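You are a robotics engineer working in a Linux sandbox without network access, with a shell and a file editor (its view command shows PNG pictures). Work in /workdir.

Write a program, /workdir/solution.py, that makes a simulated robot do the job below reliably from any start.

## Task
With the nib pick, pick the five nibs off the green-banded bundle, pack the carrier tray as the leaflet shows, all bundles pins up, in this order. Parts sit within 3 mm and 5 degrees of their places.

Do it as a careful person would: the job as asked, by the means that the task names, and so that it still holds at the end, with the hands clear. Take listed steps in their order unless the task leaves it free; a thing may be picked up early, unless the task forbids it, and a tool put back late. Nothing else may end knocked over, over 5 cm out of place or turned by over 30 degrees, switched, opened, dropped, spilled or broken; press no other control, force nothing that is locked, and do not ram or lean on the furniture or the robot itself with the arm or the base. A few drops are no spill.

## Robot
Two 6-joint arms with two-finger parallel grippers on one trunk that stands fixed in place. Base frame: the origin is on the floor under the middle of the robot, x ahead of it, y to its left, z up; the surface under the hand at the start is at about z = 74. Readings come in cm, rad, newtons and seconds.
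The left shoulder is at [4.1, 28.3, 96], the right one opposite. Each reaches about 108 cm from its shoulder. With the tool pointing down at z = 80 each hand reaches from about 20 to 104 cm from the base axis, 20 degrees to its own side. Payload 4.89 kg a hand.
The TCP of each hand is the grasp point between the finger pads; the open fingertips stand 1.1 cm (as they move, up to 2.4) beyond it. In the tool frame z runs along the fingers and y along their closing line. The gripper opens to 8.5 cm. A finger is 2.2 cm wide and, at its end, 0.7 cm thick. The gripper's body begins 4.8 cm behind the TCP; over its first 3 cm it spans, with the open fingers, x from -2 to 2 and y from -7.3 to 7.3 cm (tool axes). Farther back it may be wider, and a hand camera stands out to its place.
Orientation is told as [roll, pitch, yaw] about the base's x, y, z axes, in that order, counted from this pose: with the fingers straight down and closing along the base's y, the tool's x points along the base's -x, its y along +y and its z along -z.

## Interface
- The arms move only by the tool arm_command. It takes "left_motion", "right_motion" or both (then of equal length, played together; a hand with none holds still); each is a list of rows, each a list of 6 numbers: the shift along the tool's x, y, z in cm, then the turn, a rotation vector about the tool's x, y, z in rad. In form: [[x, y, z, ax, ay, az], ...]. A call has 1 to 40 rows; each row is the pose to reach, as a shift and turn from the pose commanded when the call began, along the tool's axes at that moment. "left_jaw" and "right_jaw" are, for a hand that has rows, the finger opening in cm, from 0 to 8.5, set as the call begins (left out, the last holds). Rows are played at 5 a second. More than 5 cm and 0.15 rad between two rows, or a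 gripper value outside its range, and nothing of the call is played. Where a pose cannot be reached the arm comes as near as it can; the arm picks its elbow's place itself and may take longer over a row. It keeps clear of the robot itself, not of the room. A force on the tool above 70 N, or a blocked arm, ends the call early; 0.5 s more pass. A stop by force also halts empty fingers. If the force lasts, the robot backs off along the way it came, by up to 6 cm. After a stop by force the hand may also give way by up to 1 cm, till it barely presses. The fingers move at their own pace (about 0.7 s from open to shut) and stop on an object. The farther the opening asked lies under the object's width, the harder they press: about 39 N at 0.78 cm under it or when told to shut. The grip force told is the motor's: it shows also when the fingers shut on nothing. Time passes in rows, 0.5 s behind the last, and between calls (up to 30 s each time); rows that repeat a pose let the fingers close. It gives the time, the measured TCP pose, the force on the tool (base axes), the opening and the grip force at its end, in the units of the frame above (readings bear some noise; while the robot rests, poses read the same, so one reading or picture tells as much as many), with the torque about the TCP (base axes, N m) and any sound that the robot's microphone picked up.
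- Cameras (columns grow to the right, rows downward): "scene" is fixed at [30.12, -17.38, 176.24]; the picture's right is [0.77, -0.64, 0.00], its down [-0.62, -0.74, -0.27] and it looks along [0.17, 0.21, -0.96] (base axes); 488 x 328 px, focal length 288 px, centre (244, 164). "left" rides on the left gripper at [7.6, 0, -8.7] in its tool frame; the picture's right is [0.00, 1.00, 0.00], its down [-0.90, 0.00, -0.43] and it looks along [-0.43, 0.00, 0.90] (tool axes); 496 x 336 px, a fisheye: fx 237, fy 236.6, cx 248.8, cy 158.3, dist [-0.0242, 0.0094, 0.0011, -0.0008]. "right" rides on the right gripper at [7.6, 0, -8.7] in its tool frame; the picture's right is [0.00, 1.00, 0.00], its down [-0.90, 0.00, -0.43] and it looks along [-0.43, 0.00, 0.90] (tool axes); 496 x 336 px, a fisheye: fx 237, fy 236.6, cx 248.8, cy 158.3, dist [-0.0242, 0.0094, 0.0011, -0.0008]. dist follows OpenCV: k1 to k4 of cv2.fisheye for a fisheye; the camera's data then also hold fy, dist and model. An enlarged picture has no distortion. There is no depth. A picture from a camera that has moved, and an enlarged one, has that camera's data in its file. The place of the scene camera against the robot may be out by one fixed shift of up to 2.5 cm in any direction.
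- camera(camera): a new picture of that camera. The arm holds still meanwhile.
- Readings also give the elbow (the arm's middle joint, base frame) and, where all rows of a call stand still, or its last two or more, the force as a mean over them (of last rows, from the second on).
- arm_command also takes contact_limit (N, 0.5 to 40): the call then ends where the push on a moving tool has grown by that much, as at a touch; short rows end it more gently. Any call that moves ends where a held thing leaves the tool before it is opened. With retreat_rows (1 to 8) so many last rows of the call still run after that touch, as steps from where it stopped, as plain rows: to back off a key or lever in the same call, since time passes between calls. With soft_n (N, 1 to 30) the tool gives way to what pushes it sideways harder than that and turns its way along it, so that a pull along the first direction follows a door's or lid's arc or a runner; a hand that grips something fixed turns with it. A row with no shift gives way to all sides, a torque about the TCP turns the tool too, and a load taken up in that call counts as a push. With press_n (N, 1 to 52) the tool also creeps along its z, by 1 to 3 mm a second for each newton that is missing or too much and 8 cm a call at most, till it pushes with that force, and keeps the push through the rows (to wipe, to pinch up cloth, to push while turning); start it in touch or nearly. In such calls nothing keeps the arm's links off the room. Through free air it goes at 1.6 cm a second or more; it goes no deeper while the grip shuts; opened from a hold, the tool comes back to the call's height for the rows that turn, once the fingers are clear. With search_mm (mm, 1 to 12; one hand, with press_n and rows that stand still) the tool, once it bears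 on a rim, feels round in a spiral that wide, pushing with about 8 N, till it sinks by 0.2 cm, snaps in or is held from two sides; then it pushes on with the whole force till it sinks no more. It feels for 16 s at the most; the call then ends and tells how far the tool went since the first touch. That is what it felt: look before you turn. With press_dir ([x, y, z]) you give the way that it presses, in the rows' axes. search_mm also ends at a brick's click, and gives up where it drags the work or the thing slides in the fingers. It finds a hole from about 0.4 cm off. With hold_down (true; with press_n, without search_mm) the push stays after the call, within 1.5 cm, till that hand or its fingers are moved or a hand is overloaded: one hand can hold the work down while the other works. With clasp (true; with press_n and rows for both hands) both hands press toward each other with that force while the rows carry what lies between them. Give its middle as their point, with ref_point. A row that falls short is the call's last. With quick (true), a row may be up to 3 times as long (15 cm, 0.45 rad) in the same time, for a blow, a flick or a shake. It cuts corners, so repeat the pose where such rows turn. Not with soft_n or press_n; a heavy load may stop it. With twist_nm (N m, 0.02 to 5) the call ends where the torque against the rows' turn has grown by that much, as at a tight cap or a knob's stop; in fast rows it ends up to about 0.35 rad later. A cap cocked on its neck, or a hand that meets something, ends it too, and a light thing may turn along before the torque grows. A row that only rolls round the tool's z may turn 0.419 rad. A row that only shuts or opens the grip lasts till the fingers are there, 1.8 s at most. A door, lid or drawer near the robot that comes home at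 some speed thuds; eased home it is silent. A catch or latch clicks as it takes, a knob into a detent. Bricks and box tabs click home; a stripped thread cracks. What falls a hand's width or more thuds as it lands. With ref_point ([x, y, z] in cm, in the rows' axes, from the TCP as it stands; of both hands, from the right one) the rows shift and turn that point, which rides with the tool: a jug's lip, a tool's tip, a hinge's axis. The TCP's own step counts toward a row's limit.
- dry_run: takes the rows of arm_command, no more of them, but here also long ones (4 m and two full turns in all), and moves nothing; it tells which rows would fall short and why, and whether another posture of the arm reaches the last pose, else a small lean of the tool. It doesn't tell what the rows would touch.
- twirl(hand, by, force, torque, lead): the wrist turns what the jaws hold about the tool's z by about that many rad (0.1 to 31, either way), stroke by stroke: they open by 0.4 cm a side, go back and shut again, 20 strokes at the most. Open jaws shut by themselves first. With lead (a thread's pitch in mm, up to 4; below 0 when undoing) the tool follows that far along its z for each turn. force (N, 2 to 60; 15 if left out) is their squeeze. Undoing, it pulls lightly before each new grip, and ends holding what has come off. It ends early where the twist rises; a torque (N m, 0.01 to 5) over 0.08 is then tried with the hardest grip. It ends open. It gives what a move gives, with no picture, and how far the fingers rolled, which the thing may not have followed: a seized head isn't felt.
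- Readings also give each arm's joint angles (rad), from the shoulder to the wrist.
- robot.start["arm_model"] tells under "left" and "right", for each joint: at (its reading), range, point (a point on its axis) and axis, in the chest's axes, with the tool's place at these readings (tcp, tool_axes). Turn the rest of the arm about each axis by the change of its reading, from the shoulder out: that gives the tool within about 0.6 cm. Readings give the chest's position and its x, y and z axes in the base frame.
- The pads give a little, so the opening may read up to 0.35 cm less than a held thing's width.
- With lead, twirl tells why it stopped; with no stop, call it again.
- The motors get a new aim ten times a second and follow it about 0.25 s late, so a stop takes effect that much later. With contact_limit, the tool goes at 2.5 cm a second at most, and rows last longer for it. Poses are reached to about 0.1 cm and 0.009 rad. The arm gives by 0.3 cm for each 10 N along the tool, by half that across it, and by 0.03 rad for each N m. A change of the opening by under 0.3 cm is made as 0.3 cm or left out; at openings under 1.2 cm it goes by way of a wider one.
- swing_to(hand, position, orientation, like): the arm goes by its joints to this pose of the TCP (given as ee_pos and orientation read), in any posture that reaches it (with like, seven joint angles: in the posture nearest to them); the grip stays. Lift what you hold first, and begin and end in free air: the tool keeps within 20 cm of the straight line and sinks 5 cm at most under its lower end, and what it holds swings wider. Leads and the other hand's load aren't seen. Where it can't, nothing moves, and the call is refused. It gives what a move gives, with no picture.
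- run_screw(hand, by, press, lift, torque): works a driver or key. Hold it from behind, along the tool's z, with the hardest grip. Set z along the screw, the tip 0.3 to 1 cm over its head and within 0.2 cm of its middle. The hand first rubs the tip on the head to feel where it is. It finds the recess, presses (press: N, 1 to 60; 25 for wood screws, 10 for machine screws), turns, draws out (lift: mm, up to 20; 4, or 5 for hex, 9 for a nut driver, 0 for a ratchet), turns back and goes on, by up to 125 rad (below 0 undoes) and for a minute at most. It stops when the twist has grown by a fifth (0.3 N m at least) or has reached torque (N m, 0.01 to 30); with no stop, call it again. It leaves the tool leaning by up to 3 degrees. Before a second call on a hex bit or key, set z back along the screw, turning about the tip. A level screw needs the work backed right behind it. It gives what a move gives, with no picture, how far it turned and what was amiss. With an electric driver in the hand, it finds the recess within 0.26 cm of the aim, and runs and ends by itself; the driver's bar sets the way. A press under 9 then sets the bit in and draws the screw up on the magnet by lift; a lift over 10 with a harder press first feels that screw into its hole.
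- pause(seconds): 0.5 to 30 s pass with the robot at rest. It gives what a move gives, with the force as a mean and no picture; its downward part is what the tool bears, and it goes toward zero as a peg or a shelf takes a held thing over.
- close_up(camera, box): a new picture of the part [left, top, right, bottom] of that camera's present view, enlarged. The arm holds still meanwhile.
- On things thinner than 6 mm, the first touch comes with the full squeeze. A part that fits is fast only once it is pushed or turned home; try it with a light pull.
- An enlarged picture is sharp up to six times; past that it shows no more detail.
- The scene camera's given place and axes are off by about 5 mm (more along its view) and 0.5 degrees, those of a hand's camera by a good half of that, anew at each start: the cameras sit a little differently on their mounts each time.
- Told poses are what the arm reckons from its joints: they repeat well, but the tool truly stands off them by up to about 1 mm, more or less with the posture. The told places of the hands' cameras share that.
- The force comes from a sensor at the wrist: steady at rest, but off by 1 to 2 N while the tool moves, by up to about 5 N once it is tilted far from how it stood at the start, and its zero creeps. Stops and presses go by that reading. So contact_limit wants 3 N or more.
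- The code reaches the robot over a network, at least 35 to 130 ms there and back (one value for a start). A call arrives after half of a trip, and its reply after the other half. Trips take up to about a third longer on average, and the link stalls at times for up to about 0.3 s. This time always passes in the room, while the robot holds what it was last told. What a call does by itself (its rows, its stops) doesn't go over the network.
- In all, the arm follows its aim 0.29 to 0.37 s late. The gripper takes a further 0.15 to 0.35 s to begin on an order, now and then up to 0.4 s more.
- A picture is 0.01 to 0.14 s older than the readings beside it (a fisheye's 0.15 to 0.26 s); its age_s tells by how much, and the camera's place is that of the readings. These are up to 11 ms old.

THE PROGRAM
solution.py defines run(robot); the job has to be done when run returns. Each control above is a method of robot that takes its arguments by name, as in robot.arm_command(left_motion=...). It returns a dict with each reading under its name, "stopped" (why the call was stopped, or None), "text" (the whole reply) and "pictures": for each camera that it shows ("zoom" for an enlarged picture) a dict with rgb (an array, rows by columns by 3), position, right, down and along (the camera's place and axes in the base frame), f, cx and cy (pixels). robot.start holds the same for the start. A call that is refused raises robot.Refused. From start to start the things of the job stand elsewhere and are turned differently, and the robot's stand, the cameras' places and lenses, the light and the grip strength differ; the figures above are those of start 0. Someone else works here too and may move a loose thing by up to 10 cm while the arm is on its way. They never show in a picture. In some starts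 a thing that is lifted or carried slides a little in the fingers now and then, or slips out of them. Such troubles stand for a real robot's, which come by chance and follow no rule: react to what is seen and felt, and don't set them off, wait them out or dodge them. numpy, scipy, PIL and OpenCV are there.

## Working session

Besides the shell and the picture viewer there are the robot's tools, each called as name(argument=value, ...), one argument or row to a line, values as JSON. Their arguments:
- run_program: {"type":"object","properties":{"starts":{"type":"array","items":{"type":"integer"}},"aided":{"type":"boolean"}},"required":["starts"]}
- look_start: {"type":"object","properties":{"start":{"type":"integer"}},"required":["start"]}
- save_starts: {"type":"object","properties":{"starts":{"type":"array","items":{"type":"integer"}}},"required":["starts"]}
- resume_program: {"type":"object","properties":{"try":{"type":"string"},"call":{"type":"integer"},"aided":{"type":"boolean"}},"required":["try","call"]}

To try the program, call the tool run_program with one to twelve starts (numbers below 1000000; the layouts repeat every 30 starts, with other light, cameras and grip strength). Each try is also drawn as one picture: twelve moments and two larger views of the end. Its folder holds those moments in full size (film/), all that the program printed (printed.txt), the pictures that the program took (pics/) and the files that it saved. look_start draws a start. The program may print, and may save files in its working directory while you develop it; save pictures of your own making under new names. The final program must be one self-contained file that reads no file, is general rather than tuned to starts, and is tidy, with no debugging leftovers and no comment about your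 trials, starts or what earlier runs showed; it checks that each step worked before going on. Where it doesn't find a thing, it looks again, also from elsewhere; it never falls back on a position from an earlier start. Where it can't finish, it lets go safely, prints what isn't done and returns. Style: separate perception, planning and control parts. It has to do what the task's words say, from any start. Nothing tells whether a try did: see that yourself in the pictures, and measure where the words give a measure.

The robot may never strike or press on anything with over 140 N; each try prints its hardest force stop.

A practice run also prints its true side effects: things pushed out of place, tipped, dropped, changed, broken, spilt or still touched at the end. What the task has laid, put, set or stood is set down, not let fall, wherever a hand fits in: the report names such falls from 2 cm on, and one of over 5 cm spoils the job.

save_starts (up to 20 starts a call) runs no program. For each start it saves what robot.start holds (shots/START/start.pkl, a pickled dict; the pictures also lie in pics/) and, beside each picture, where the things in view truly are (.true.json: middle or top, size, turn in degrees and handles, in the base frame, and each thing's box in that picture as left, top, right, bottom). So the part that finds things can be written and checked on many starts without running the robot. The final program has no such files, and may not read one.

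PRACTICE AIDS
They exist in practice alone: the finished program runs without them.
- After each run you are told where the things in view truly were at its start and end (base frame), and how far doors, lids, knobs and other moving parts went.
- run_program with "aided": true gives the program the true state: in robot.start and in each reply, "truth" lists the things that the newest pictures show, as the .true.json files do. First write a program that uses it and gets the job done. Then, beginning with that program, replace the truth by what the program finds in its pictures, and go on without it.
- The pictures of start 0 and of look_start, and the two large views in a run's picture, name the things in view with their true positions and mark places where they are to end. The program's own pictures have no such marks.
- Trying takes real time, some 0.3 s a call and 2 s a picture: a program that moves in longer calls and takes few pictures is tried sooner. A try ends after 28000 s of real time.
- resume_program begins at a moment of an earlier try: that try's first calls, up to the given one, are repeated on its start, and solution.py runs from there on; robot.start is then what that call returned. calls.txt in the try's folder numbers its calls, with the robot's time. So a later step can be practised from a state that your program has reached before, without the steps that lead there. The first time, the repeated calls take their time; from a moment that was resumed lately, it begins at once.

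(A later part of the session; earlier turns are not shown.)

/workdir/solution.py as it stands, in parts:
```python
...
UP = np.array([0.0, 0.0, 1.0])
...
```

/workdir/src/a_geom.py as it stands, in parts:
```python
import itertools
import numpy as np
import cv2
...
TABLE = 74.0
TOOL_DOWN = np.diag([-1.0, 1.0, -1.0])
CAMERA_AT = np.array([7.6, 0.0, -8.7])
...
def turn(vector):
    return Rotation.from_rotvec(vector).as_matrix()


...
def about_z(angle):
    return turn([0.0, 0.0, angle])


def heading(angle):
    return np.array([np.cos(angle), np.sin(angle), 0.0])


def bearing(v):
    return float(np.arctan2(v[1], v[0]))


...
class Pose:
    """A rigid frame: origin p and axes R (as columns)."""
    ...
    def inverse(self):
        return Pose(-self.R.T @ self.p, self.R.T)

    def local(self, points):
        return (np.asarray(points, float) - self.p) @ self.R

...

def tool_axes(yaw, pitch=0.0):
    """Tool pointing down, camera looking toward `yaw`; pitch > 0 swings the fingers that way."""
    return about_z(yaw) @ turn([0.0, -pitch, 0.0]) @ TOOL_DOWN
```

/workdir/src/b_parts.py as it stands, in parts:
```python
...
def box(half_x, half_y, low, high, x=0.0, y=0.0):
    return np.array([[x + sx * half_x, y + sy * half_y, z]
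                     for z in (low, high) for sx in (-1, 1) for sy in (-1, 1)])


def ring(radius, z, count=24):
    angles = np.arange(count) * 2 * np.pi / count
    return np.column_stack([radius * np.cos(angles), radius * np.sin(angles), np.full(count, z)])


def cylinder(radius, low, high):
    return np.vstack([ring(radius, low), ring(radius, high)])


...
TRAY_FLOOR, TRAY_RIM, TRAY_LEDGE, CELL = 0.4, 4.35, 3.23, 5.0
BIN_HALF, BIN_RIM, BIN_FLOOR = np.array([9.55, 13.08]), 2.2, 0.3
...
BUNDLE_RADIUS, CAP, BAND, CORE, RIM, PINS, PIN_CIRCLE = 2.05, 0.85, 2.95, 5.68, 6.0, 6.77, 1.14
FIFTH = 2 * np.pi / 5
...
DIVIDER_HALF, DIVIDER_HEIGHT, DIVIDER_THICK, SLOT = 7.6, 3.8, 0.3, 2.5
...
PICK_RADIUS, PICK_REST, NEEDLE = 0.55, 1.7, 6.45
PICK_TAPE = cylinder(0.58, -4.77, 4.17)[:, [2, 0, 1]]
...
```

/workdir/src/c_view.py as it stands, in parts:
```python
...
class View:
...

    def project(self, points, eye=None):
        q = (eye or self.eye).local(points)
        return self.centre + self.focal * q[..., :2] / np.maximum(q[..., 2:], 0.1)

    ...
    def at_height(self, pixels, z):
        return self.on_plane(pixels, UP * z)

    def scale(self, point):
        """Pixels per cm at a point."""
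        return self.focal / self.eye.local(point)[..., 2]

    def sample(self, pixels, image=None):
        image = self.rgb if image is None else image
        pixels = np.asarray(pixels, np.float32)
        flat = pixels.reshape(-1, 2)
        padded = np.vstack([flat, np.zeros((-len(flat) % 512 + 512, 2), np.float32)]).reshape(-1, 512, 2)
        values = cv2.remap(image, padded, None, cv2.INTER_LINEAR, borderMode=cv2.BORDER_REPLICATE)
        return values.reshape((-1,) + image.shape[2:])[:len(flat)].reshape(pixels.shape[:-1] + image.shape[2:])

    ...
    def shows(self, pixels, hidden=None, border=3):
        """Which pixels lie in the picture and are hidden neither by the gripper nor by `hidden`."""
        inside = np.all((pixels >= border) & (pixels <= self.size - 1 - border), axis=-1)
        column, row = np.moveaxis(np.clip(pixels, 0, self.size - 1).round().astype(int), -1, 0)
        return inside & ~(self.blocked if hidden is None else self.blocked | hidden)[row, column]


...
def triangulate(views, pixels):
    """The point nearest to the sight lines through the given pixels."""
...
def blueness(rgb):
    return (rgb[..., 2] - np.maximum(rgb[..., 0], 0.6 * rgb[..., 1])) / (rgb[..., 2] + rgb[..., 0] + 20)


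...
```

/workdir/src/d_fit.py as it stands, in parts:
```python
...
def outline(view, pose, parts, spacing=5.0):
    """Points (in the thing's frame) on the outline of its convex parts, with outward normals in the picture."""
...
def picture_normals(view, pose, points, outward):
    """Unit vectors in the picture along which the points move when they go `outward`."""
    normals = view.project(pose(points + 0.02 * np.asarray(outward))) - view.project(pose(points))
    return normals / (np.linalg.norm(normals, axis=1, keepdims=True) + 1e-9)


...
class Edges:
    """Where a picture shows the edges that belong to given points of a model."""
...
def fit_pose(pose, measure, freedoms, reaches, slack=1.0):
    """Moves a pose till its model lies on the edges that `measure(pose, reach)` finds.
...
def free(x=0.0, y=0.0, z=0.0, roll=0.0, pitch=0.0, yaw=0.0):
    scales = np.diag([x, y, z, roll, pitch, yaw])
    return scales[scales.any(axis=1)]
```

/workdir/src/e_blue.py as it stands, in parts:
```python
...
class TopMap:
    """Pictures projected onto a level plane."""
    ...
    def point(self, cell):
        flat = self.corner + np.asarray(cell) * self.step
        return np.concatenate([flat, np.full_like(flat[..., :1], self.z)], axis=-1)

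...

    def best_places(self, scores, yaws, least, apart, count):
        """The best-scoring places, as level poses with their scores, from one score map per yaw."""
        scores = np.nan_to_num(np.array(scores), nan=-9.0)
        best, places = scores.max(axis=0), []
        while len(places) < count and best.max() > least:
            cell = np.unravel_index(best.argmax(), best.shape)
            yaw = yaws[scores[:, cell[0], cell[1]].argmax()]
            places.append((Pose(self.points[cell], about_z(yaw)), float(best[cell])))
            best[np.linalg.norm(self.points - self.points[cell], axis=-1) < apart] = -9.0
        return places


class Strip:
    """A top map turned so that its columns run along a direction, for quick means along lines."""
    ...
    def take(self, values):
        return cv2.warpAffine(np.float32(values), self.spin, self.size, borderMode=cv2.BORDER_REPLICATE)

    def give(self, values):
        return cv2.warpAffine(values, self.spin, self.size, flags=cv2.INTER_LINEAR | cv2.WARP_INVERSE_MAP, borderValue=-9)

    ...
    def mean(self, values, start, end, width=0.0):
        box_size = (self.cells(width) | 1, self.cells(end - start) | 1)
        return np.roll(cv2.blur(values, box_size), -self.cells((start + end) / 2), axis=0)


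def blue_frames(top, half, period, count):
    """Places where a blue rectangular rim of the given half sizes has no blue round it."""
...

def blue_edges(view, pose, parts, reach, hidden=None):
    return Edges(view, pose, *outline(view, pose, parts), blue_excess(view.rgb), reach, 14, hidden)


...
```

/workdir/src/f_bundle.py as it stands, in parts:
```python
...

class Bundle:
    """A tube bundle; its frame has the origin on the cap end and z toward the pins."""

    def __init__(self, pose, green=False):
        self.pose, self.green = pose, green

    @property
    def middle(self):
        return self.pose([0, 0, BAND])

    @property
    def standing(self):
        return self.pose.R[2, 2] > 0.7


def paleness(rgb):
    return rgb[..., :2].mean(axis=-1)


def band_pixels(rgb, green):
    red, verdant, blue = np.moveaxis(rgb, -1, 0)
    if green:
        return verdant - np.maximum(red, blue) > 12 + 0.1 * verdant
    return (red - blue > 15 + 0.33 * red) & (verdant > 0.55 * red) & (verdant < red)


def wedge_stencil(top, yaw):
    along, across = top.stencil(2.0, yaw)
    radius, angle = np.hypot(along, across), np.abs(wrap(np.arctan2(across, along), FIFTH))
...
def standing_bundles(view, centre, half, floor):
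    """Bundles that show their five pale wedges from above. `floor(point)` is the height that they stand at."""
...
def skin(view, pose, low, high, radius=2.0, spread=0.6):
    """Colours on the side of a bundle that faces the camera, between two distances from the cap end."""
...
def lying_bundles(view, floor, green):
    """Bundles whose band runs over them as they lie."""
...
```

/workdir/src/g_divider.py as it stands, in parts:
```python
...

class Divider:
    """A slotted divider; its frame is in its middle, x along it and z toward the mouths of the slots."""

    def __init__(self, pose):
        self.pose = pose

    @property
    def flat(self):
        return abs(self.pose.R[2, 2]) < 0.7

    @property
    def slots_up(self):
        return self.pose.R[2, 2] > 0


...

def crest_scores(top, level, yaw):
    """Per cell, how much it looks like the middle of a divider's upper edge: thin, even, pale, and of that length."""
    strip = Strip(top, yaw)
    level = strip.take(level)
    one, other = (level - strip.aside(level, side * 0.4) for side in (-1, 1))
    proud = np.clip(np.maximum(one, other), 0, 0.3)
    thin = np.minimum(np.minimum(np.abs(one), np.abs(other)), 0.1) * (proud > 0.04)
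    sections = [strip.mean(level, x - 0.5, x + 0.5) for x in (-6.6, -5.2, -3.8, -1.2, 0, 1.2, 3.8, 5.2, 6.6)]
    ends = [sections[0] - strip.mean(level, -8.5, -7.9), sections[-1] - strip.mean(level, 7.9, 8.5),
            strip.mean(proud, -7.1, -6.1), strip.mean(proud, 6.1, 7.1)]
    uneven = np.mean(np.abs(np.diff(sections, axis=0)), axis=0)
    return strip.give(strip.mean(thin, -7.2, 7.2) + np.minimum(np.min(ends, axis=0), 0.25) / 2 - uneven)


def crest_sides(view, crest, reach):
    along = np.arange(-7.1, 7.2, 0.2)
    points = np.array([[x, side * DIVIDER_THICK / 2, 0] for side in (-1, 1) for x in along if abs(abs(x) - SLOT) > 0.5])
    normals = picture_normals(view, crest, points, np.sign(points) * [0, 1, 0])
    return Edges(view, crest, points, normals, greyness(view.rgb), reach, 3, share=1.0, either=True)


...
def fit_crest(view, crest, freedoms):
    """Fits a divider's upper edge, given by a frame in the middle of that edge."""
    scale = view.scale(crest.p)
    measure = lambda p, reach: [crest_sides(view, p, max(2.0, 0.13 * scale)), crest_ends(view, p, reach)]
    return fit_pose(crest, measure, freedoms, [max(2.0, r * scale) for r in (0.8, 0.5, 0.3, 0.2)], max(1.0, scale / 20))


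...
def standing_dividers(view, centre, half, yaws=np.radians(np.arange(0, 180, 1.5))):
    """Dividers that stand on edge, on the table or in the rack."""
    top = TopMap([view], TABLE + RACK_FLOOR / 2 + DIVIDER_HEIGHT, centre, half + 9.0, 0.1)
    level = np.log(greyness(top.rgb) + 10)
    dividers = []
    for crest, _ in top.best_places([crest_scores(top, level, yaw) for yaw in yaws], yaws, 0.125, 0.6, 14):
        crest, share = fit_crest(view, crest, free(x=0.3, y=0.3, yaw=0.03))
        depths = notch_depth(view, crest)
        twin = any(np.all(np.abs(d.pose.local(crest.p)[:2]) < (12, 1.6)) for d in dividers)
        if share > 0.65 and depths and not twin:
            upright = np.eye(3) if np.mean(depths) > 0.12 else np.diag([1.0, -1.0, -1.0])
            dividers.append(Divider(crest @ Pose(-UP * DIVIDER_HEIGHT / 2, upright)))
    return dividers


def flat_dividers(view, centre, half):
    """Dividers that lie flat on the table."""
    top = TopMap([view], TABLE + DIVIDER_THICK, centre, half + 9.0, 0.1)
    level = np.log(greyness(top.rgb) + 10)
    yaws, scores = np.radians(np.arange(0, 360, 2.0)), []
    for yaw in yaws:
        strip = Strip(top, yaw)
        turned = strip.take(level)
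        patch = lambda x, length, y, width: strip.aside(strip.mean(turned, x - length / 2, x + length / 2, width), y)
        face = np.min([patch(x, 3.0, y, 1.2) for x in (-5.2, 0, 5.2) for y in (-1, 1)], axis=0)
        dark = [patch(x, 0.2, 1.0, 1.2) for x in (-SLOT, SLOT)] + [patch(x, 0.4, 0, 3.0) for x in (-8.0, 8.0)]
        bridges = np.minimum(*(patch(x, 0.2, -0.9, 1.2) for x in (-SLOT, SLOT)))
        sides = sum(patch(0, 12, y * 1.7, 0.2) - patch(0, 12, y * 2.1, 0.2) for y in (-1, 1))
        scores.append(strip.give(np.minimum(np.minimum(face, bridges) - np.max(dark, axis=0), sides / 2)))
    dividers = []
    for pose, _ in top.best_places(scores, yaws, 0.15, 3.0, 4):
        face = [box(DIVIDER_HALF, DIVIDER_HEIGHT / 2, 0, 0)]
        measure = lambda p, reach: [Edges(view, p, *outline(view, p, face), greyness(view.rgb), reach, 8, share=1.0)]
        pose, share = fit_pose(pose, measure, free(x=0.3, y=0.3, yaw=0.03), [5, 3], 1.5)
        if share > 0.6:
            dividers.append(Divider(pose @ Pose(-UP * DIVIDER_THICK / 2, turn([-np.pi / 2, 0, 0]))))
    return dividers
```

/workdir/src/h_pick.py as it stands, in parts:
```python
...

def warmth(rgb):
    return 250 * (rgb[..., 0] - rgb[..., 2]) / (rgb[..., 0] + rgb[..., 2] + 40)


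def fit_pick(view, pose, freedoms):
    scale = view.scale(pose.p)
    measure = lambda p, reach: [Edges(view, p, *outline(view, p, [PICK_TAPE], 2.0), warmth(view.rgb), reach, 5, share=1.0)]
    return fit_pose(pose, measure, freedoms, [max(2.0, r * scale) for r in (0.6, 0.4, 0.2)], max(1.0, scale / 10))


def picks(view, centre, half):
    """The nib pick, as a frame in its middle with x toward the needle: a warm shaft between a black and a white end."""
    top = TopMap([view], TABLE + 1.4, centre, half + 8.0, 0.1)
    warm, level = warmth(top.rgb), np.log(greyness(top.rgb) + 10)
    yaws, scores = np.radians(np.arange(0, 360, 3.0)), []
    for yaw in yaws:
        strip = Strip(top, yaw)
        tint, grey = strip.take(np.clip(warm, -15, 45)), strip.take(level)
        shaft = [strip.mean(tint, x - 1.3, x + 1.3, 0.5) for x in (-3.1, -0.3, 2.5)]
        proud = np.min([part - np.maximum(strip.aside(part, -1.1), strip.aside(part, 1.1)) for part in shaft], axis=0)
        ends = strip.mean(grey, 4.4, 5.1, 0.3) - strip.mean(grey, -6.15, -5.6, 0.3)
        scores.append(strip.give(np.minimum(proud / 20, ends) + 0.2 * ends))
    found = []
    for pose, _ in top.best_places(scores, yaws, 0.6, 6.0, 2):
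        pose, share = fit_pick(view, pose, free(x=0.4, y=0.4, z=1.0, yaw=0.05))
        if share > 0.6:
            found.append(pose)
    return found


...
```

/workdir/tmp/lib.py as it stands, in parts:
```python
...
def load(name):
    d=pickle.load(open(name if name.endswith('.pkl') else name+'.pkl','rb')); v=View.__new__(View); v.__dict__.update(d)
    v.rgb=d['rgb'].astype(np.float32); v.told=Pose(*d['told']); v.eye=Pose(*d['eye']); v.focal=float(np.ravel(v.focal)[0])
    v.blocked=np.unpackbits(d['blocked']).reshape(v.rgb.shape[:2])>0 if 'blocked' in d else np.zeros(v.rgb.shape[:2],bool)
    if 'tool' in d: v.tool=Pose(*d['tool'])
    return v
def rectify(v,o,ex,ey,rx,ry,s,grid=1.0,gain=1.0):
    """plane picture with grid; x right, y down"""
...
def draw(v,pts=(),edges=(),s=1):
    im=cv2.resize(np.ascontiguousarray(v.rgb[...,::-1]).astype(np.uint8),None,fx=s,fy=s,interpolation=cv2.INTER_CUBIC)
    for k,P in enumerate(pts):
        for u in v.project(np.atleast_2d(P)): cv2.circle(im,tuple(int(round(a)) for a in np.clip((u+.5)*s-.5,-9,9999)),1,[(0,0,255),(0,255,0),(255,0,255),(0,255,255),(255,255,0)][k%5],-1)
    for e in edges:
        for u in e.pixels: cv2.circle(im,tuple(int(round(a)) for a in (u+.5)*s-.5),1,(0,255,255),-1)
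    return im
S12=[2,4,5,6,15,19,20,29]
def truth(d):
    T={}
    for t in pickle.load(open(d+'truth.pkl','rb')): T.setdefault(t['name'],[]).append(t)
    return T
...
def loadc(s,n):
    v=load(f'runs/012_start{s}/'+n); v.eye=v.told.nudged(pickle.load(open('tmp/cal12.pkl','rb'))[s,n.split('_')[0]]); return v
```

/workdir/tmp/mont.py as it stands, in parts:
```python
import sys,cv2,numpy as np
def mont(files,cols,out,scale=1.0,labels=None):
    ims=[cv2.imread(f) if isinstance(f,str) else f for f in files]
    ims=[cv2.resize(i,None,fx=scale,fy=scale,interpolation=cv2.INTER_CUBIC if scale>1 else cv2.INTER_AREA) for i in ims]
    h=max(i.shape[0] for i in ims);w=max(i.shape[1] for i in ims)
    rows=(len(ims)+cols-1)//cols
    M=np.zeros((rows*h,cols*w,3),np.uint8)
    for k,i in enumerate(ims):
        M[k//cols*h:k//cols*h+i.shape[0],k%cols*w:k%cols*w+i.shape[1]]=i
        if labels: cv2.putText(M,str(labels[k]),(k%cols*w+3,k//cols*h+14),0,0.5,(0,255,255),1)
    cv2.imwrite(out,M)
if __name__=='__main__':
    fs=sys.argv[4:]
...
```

View /workdir/tmp/a.png

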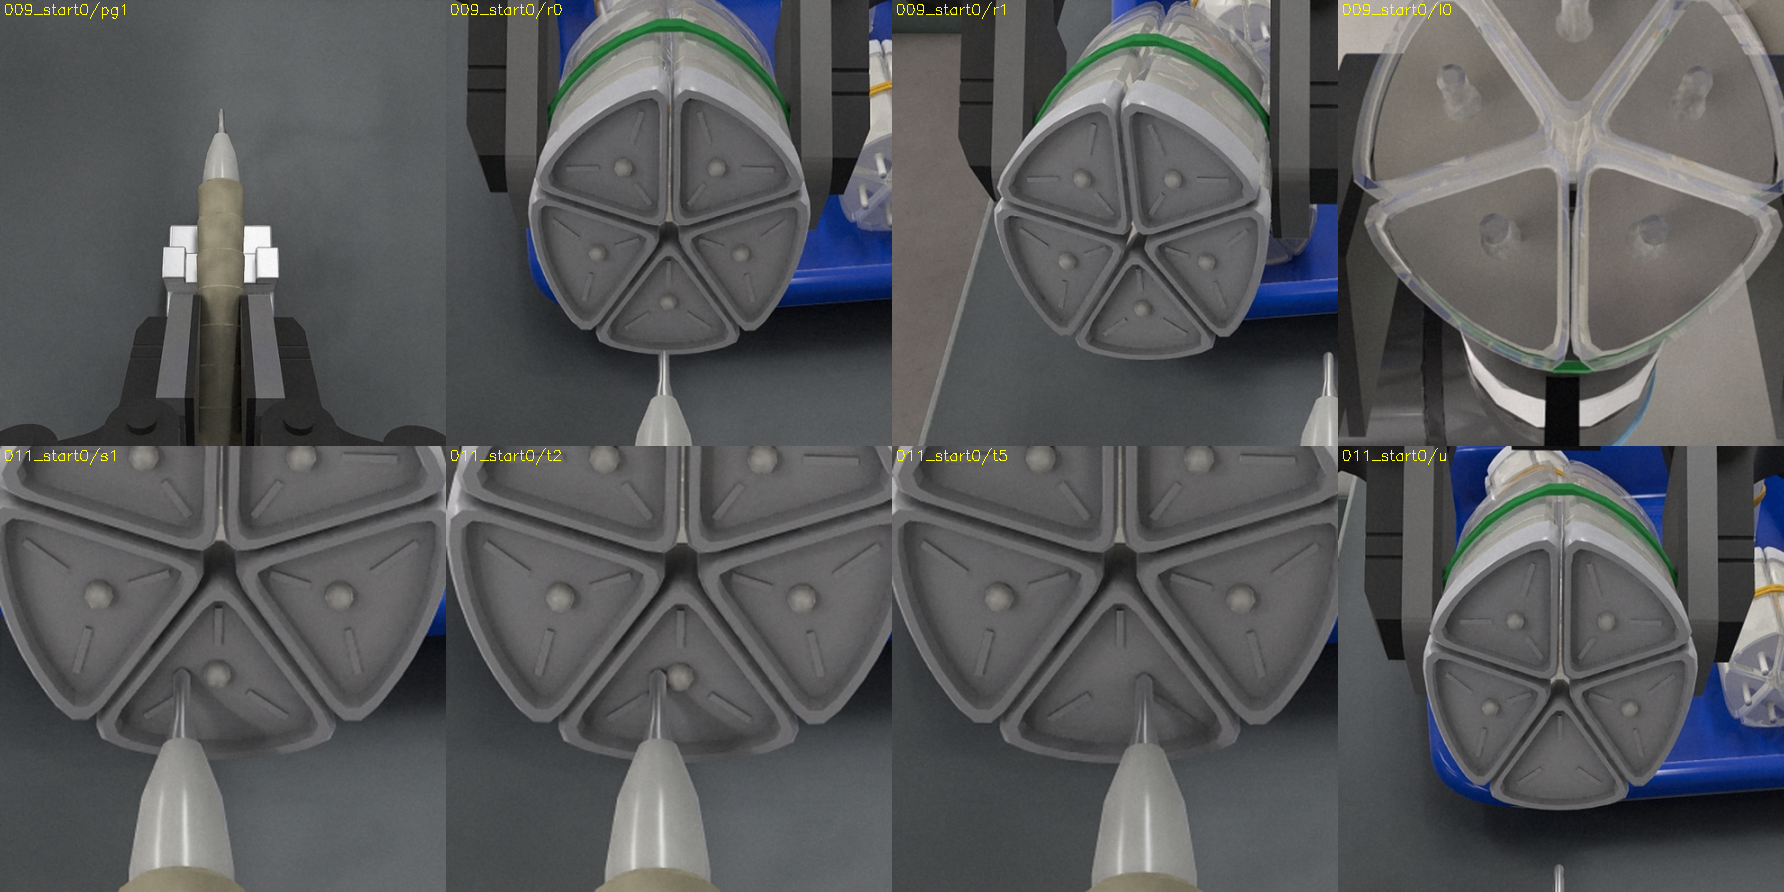

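```bash
cd /workdir && cat > tmp/t1.py <<'E'
import sys; sys.path.insert(0,'tmp')
from lib import *
def seam_edges(view,pose,reach):
    radii=np.arange(0.45,1.85,0.05)
    points=np.vstack([np.outer(radii,heading((k+.5)*FIFTH)) for k in range(5)])
    outward=np.repeat([heading((k+.5)*FIFTH+np.pi/2) for k in range(5)],len(radii),axis=0)
    sc=view.scale(pose.p)
    return Edges(view,pose,points,picture_normals(view,pose,points,outward),-view.rgb.mean(-1),reach*sc/100,1.5,share=1.0,ridge=0.055*sc)
V=[load('runs/009_start0/r%d'%i) for i in range(3)]
n=np.array([0,-.966,.259]); u=np.array([0,.259,.966])
P=Pose([50,0,90],np.column_stack([-u,np.cross(-n,-u),-n]))
c=triangulate(V[:2],[np.array([222,232])/.9,np.array([240,237])/.9]); P.p=c; print(c)
P,sh=fit_pose(P,lambda p,r:[seam_edges(v,p,r) for v in V],free(.2,.2,.3,.03,.03,.1),[12,8,5],2.0); print(P.p,P.R,sh)
ims=[rectify(v,P.p,P.R[:,1],P.R[:,0],(-2.4,2.4),(-2.4,2.4),110,grid=0.5,gain=1.3) for v in V]
mont(ims,3,'tmp/a.png')
for k in range(5):
    px=[]
    for v in V:
        g=cv2.GaussianBlur(v.rgb.mean(-1),(0,0),1.0); best=None
        c0=P(heading(k*FIFTH)*1.14+UP*.1); off=np.array([[x,y] for x in np.arange(-12,12,.5) for y in np.arange(-12,12,.5)]); C=v.project(c0)+off; r=v.scale(c0)*.125; A=ring(1,0)[:,:2]
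        sc=np.mean(np.minimum(np.abs(v.sample(C[:,None]+A*(r-1.5),g)-v.sample(C[:,None]+A*(r+1.5),g)),12),1); px.append(C[sc.argmax()])
    print(k,P.local(triangulate(V,px))@about_z(k*FIFTH),sc.max())
E
python3 tmp/t1.py
```

```text
[49.982  0.054 90.064]
[49.995 -0.032 90.049] [[-0.005 -1.     0.   ]
 [-0.257  0.001  0.966]
 [-0.966  0.005 -0.257]] 0.9785714285714285
0 [ 1.09  -0.004  0.138] 9.647592
1 [1.126 0.021 0.131] 9.861088
2 [1.135 0.007 0.141] 10.650311
3 [ 1.139 -0.007  0.095] 10.213531
4 [ 1.137 -0.012  0.206] 9.847186
```

View /workdir/tmp/a.png

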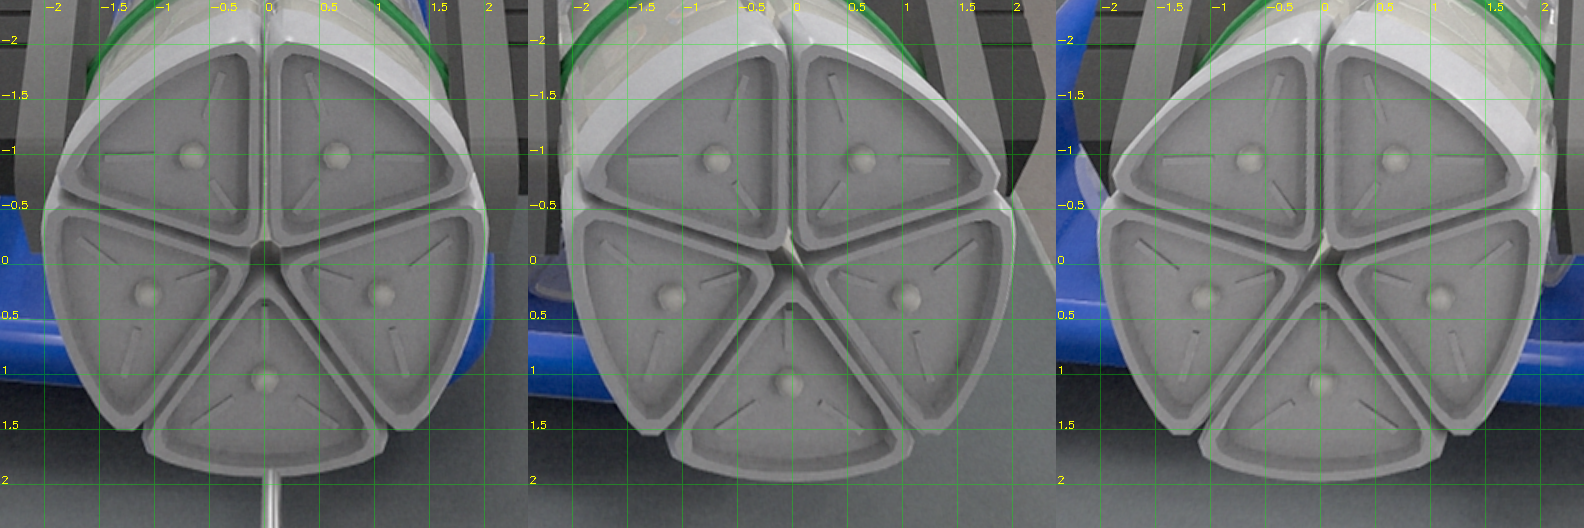

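```bash
cd /workdir && cat >> src/b_parts.py <<'E'
PICK_CONE = np.vstack([ring(0.43, 4.17), ring(0.38, 4.9), ring(0.2, 5.6)])[:, [2, 0, 1]]
NIB_RADIUS = 0.125
NIBS = np.array([heading(k * FIFTH) * 1.13 - UP * 0.14 for k in range(5)])
E
cat > tmp/t1.py <<'E'
import sys; sys.path.insert(0,'tmp')
from lib import *
v=load('runs/009_start0/pg1'); P=Pose([48,-6.2,75.7],about_z(np.pi/2))
P,sh=fit_pick(v,P,free(x=.3,y=.3,yaw=.02)); print(P.p,sh)
H=v.tool.inverse()@P
ims=[]
for n in ('009_start0/pg1','011_start0/s1','009_start0/r0'):
    v=load('runs/'+n); Q=v.tool@H; s=4 if 'pg' in n else 1.3
    N=cylinder(.06,5.6,6.45)[:,[2,0,1]]
    im=draw(v,[Q(outline(v,Q,[p],6/s)[0]) for p in (PICK_TAPE,PICK_CONE,N)],s=s); c=(v.project(Q([5.2,0,0]))*s).astype(int); ims.append(im[max(c[1]-280,0):c[1]+280,c[0]-200:c[0]+200])
mont(ims,3,'tmp/a.png')
E
python3 tmp/t1.py
```

```text
[47.979 -6.186 75.7  ] 1.0Traceback (most recent call last):
  File "/workdir/tmp/t1.py", line 5, in <module>
    H=v.tool.inverse()@P
      ^^^^^^
AttributeError: 'View' object has no attribute 'tool'
```

View /workdir/tmp/a.png

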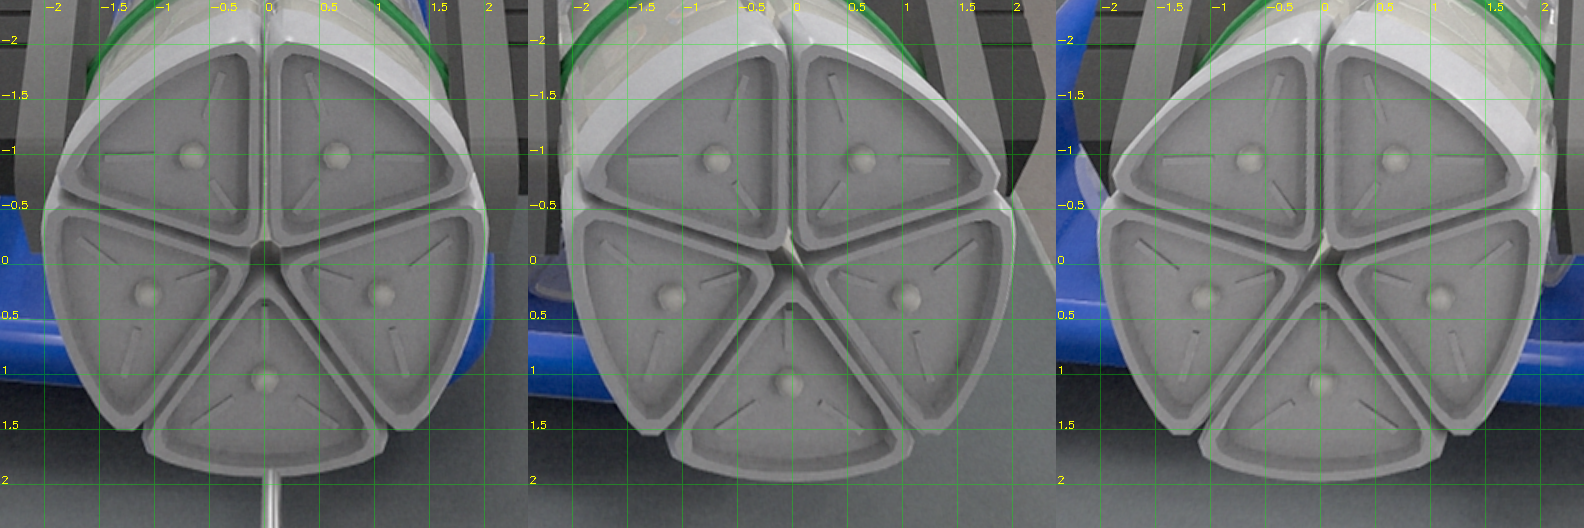

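```bash
cd /workdir && sed -i 's/v\.tool/v.eye/g' tmp/t1.py && python3 tmp/t1.py
```

```text
[47.979 -6.186 75.7  ] 1.0
```

View /workdir/tmp/a.png

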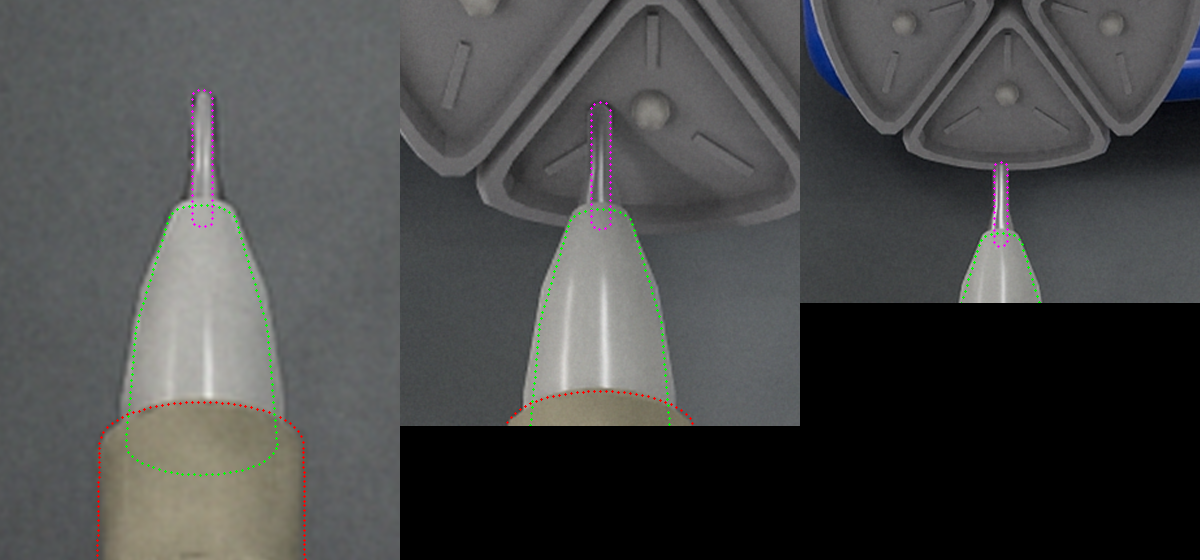

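```bash
cd /workdir && python3 - <<'E'
p='src/b_parts.py'; s=open(p).read()
s=s.replace("ring(0.43, 4.17), ring(0.38, 4.9), ring(0.2, 5.6)","ring(0.48, 4.17), ring(0.41, 4.97), ring(0.21, 5.65)")
open(p,'w').write(s)

p='src/c_view.py'; s=open(p).read()
s=s.replace('''    def project(self, points, eye=None):''','''    def seen_in(self, frame):
        """The same picture, with its camera given in another frame."""
        view = copy.copy(self)
        view.eye = frame.inverse() @ self.eye
        return view

    def project(self, points, eye=None):''')
open(p,'w').write(s)

p='src/a_geom.py'; s=open(p).read()
s=s.replace("import itertools\n","import copy\nimport functools\nimport itertools\n\n")
s=s.replace('''def tool_axes(''','''def upright(pose):
    """Whether a frame's z points up: a bundle's pins, or a divider's slots."""
    return pose.R[2, 2] > 0.7


def lying(pose):
    return abs(pose.R[2, 2]) < 0.7


def apart(a, b):
    """The level distance between two points."""
    return float(np.hypot(a[0] - b[0], a[1] - b[1]))


def tool_axes(''')
open(p,'w').write(s)

p='src/e_blue.py'; s=open(p).read()
s=s.replace("def best_places(self, scores, yaws, least, apart, count):","def best_places(self, scores, yaws, least, spacing, count):").replace("axis=-1) < apart]","axis=-1) < spacing]")
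s=s.replace('''def blue_edges(''','''def bins_and_tray(views, centre, half):
    """Rough poses of the bins, and of the tray or None."""
    bins = [pose for pose, score in blue_frames(TopMap(views, TABLE + BIN_RIM, centre, half, 0.4), BIN_HALF, np.pi, 2) if score > 0.7]
    trays = [pose for pose, score in blue_frames(TopMap(views, TABLE + TRAY_LEDGE, centre, half, 0.4), (8.1, 8.1), np.pi / 2, 8)
             if score > 0.55 and all(apart(pose.p, other.p) > 15 for other in bins)]
    for pose in bins + trays:
        pose.p[2] = TABLE
    return bins, trays[0] if trays else None


def pale_spots(view, centre, half):
    """Pale patches on the table, each as a level pose with its half length and width."""
    top = TopMap([view], TABLE + 1.0, centre, half, 0.3)
    grey = greyness(top.rgb)
    neutral = top.seen & (blueness(top.rgb) < 0.2)
    pale = neutral & (grey > 1.45 * np.percentile(grey[neutral], 40))
    labels, count = ndimage.label(ndimage.binary_closing(pale, iterations=2))
    spots = []
    for label in range(1, count + 1):
        cells = np.argwhere(labels == label).astype(np.float32)
        if len(cells) * top.step ** 2 > 3.0:
            middle, size, angle = cv2.minAreaRect(cells)
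            spots.append((Pose(top.point(middle) - UP, about_z(np.radians(angle))), np.array(size) * top.step / 2))
    return spots


def blue_edges(''')
open(p,'w').write(s)

p='src/c_view.py'; s=open(p).read()
s+='''

def paleness(rgb):
    return rgb[..., :2].mean(axis=-1)


def greyness(rgb):
    return rgb.min(axis=-1)


def warmth(rgb):
    return 250 * (rgb[..., 0] - rgb[..., 2]) / (rgb[..., 0] + rgb[..., 2] + 40)
'''
open(p,'w').write(s)

p='src/f_bundle.py'; s=open(p).read()
i=s.index('class Bundle'); j=s.index('def band_pixels')
s=s[:i]+'''# A bundle's frame has its origin on the cap end and z toward the pins.

'''+s[j:]
s+='''

def band_contradicts(view, pose, green):
    colours = skin(view, pose, BAND - 0.3, BAND + 0.3, spread=1.0)
    return band_pixels(colours, not green).sum() > max(3, band_pixels(colours, green).sum())


def bundles(view, centre, half, floor, green):
    standing = [pose for pose in standing_bundles(view, centre, half, floor) if not band_contradicts(view, pose, green)]
    return standing + [pose for pose in lying_bundles(view, floor, green)
                       if all(apart(pose([0, 0, BAND]), other.p) > 3.0 for other in standing)]


# ---------------------------------------------- perception: cap end and nibs
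# The cap's frame has z pointing out of the bundle and x through one nib.

def seam_edges(view, cap, reach):
    radii, angles = np.arange(0.45, 1.85, 0.05), (np.arange(5) + 0.5) * FIFTH
    points = np.vstack([np.outer(radii, heading(a)) for a in angles])
    aside = np.repeat([heading(a + np.pi / 2) for a in angles], len(radii), axis=0)
    scale = view.scale(cap.p)
    return Edges(view, cap, points, picture_normals(view, cap, points, aside), -view.rgb.mean(axis=-1),
                 reach * scale / 100, 1.2, share=1.0, ridge=0.055 * scale)


def seam_star(view, guess, doubt):
    """Where the five dark seams between the caps meet, in the plane of a guess."""
    top = TopMap([view.seen_in(guess)], 0.0, (0, 0), doubt + 2.1, 0.04)
    level = np.log(top.rgb.mean(axis=-1) + 10)
    lines = []
    for yaw in np.radians(np.arange(0, 360, 3.0)):
        strip = Strip(top, yaw)
        turned = cv2.blur(strip.take(level), (3, 3))
        groove = np.minimum(strip.aside(turned, -0.14), strip.aside(turned, 0.14)) - turned
        lines.append(strip.give(strip.mean(np.clip(groove, -0.03, 0.08), 0.4, 1.8)))
    stars = np.sort(np.reshape(lines, (5, 24) + level.shape), axis=0)[1:].mean(axis=0)
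    places = top.best_places(stars, np.radians(np.arange(0, 72, 3.0)) + FIFTH / 2, 0.012, 1.0, 1)
    return guess @ places[0][0] if places else None


def find_cap(views, guess, doubt):
    """The pose of a cap end that faces the camera, from views taken side by side; None if it is not there."""
    stars = [seam_star(view, guess, doubt) for view in views]
    if any(star is None for star in stars):
        return None
    cap = Pose(triangulate(views, [view.project(star.p) for view, star in zip(views, stars)]), stars[0].R)
    cap, share = fit_pose(cap, lambda p, reach: [seam_edges(view, p, reach) for view in views],
                          free(0.2, 0.2, 0.3, 0.01, 0.01, 0.1), [12, 8, 6], 2.0)
    fifths = round(bearing(guess.R.T @ cap.R[:, 0]) / FIFTH)
    return cap @ Pose(R=about_z(-fifths * FIFTH)) if share > 0.55 else None


def nib_relief(view, nib):
    """How strongly the picture is shaded where a nib would be, in grey levels."""
    scale = view.scale(nib)
    grey = cv2.GaussianBlur(view.rgb.mean(axis=-1), (0, 0), 0.03 * scale)
    offsets = np.vstack([ring(r, 0)[:, :2] for r in (0.04, 0.08, 0.12, 0.16)])
    values = view.sample(view.project(nib) + offsets * scale, grey)
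    plane = np.column_stack([offsets, np.ones(len(offsets))])
    return float(np.std(values - plane @ np.linalg.lstsq(plane, values, rcond=None)[0]))
'''
open(p,'w').write(s)

p='src/g_divider.py'; s=open(p).read()
i=s.index('class Divider'); j=s.index('def crest_scores')
s=s[:i]+'''# A divider's frame is in its middle, with x along it and z toward the mouths of its slots.

'''+s[j:]
s=s.replace("d.pose.local(crest.p)","other.local(crest.p)").replace("(12, 1.6)) for d in dividers)","(12, 1.6)) for other in dividers)")
s=s.replace('''            upright = np.eye(3) if np.mean(depths) > 0.12 else np.diag([1.0, -1.0, -1.0])
            dividers.append(Divider(crest @ Pose(-UP * DIVIDER_HEIGHT / 2, upright)))''','''            way_up = np.eye(3) if np.mean(depths) > 0.12 else HALF_TURN
            dividers.append(crest @ Pose(-UP * DIVIDER_HEIGHT / 2, way_up))''')
s=s.replace("dividers.append(Divider(pose @ Pose(-UP * DIVIDER_THICK / 2, turn([-np.pi / 2, 0, 0]))))","dividers.append(pose @ Pose(-UP * DIVIDER_THICK / 2, turn([-np.pi / 2, 0, 0])))")
s=s.replace('''def crest_sides(''','''def crest_of(divider):
    """The frame in the middle of a standing divider's upper edge, z up."""
    return divider @ Pose(R=np.eye(3) if upright(divider) else HALF_TURN) @ Pose(UP * DIVIDER_HEIGHT / 2)


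def crest_sides(''')
s=s.replace('''        crest, share = fit_crest(view, crest, free(x=0.3, y=0.3, yaw=0.03))
''','''        close = view.eye.p[2] < crest.p[2] + 22
        crest, share = fit_crest(view, crest, free(x=0.3, y=0.3, z=0.3 * close, yaw=0.03))
''')
open(p,'w').write(s)

p='src/a_geom.py'; s=open(p).read()
s=s.replace("TOOL_DOWN = ","HALF_TURN = np.diag([1.0, -1.0, -1.0])\nTOOL_DOWN = ")
open(p,'w').write(s)
p='src/f_bundle.py'; s=open(p).read()
s=s.replace("np.diag([1.0, -1.0, -1.0])","HALF_TURN")
open(p,'w').write(s)

p='src/h_pick.py'; s=open(p).read()
i=s.index('def warmth'); j=s.index('def picks')
s=s[:i]+'''def pick_edges(view, pose, reach):
    tape = outline(view, pose, [PICK_TAPE], 2.0)
    points, normals = outline(view, pose, [PICK_CONE], 2.0)
    bare = points[:, 0] > 4.6
    return [Edges(view, pose, *tape, warmth(view.rgb), reach, 5, share=1.0),
            Edges(view, pose, points[bare], normals[bare], greyness(view.rgb), reach, 4, share=1.0)]


def fit_pick(view, pose, freedoms, doubt=0.6):
    scale = view.scale(pose.p)
    return fit_pose(pose, lambda p, reach: pick_edges(view, p, reach), freedoms,
                    [max(2.0, r * scale) for r in (doubt, 0.3, 0.2, 0.1)], max(1.0, scale / 20))


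'''+s[j:]
s=s.replace('''        pose, share = fit_pick(view, pose, free(x=0.4, y=0.4, z=1.0, yaw=0.05))
        if share > 0.6:''','''        close = view.eye.p[2] < pose.p[2] + 30
        height = fit_pick(view, pose, free(x=0.4, y=0.4, z=1.0, yaw=0.05))[0].p[2] - TABLE if close else PICK_REST
        pose.p = view.at_height(view.project(pose.p), TABLE + (PICK_REST if height > 1.1 else PICK_RADIUS))
        pose, share = fit_pick(view, pose, free(x=0.4, y=0.4, yaw=0.05))
        if share > 0.55:''')
open(p,'w').write(s)
E
cat > tmp/t1.py <<'E'
import sys,time; sys.path.insert(0,'tmp')
from lib import *
V=[load('runs/009_start0/r%d'%i) for i in (1,2)]
n=np.array([0,-.966,.259]); u=np.array([0,.259,.966])
G=Pose([50.3,0.3,90.2],np.column_stack([u,np.cross(n,u),n])); t0=time.time()
cap=find_cap(V,G,0.8); print(cap.p,cap.R[:,2],time.time()-t0)
for nm in ('009_start0/r0','009_start0/r1','011_start0/u'):
    v=load('runs/'+nm); print([round(nib_relief(v,p),1) for p in cap(NIBS)])
ims=[]
for s in S12:
    d=f'runs/012_start{s}/'; T=truth(d); V=[loadc(s,n) for n in ('left_sv0','left_sv1','right_sv0','right_sv1')]
    bins,tray=bins_and_tray(V,(75,0),np.array([45,65])); x0=min(b.p[0] for b in bins)-10.5
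    for v in ((V[1],V[3]) if x0>58 else (V[0],V[2])):
        sp=pale_spots(v,(x0+27,(bins[0].p[1]+bins[1].p[1])/2),np.array([27,50]))
        im=draw(v)
        for p,h in sp: cv2.polylines(im,[v.project(p(box(*h,1,1)[[0,1,3,2]])).astype(np.int32)],True,(0,0,255))
        ims.append(im[:330])
mont(ims,4,'tmp/a.png',.9)
E
python3 tmp/t1.py
```

```text
[49.996 -0.036 90.043] [ 0.    -0.966  0.258] 0.2926290035247803
[10.8, 10.3, 10.7, 10.3, 10.8]
[10.3, 10.2, 10.0, 9.7, 11.5]
[11.0, 10.8, 0.7, 10.6, 10.3]
```

View /workdir/tmp/a.png

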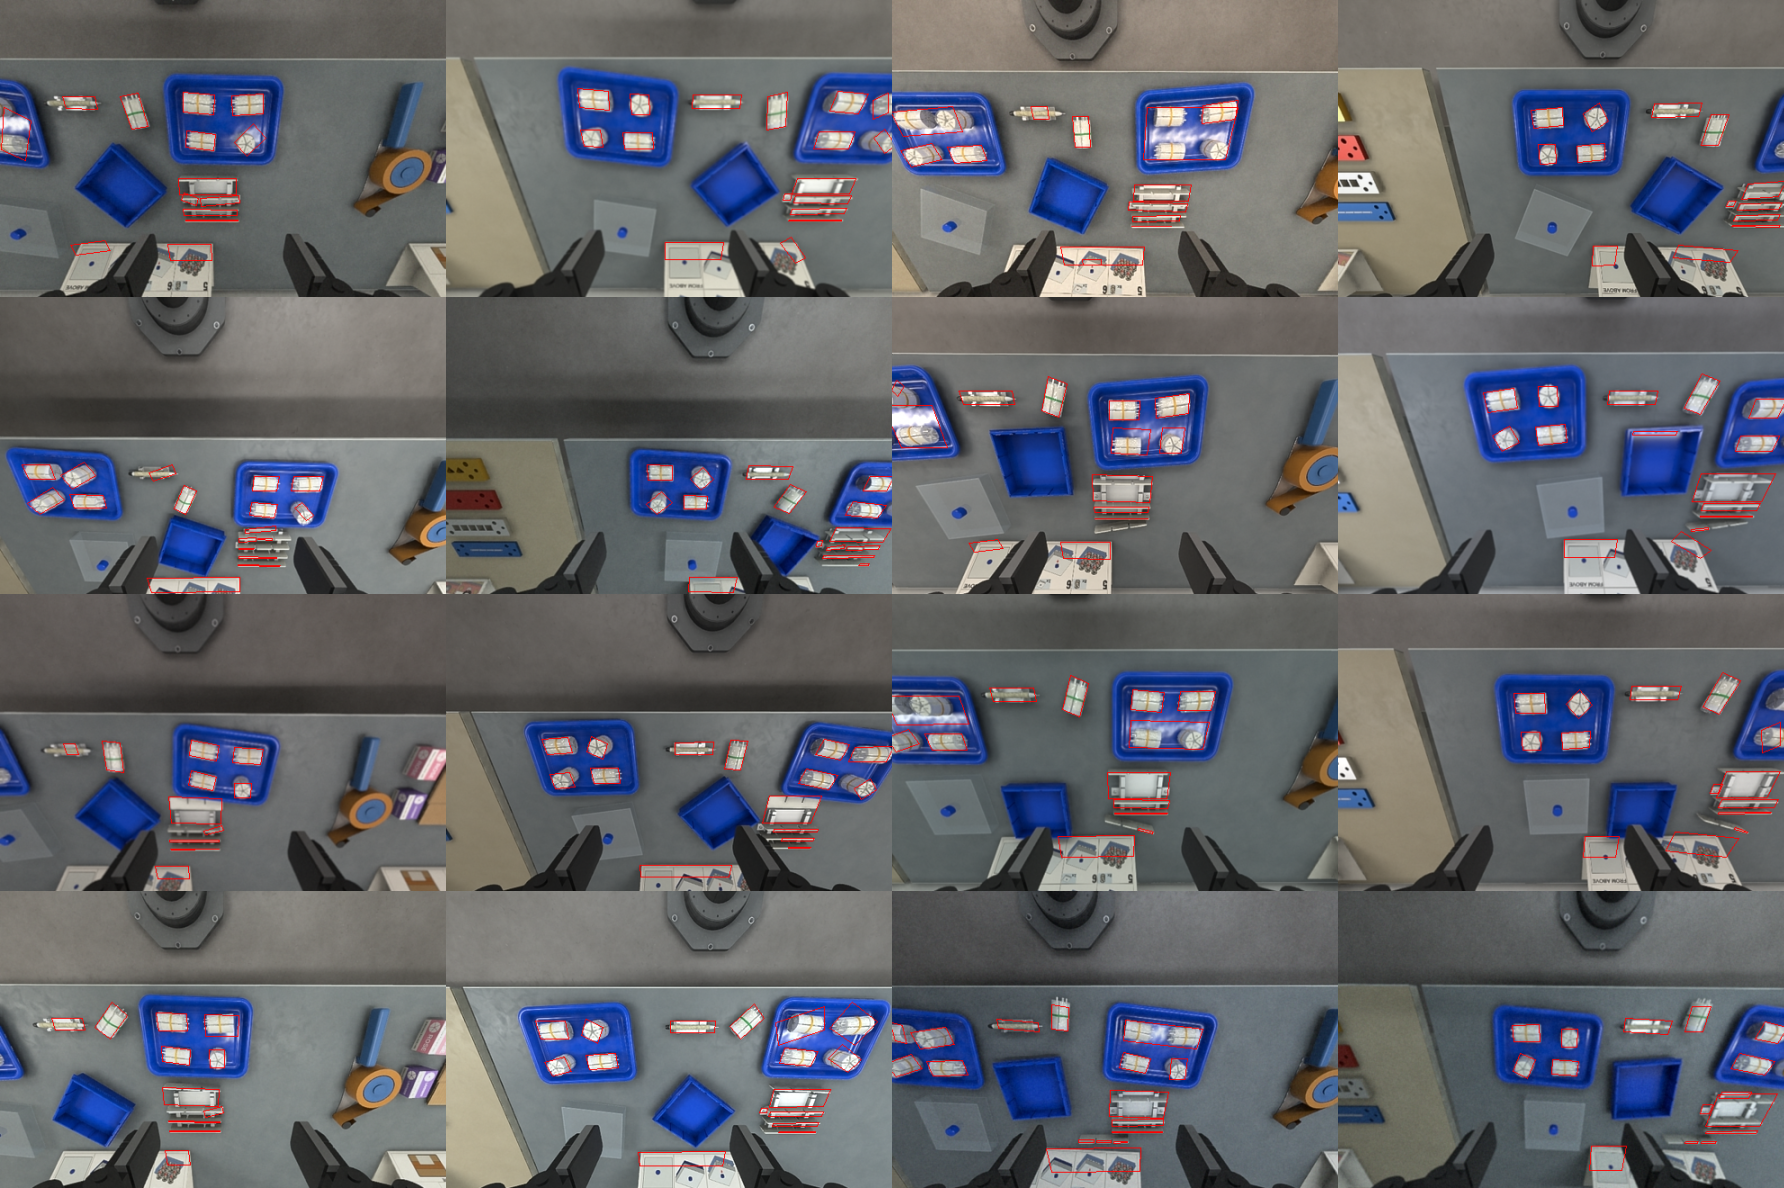

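```bash
cd /workdir
cat > tmp/t1.py <<'E'
import sys,time; sys.path.insert(0,'tmp')
from lib import *
for s in (4,20,29,15):
    T=truth(f'runs/012_start{s}/'); pk=np.array(T['nib pick'][0]['centre']); V=[loadc(s,n) for n in ('left_sv0','left_sv1','right_sv0','right_sv1')]
    best=[]
    for x0 in np.arange(35,42,.5):
        for lean in np.arange(10,70,2.5):
            a=np.radians(lean); Y,U=np.meshgrid(np.arange(-10,22,.3),np.arange(1,20,.3)); P=np.stack([pk[0]+x0+U*np.sin(a),pk[1]+Y,74+U*np.cos(a)],-1)
            I=[(v.sample(v.project(P))[...,0],v.shows(v.project(P))) for v in V]; c=[]
            for (a1,m1),(a2,m2) in itertools.combinations(I,2):
                m=m1&m2
                if m.sum()>500: c.append(np.corrcoef(a1[m],a2[m])[0,1])
            best.append((np.mean(c),x0,lean))
    print(s,max(best))
E
python3 tmp/t1.py
```

```text
4 (np.float64(0.7279055478382642), np.float64(40.0), np.float64(30.0))
20 (np.float64(0.9205929608541575), np.float64(40.0), np.float64(30.0))
29 (np.float64(0.6799160442496912), np.float64(35.0), np.float64(52.5))
15 (np.float64(0.9418258535309896), np.float64(40.0), np.float64(25.0))
```

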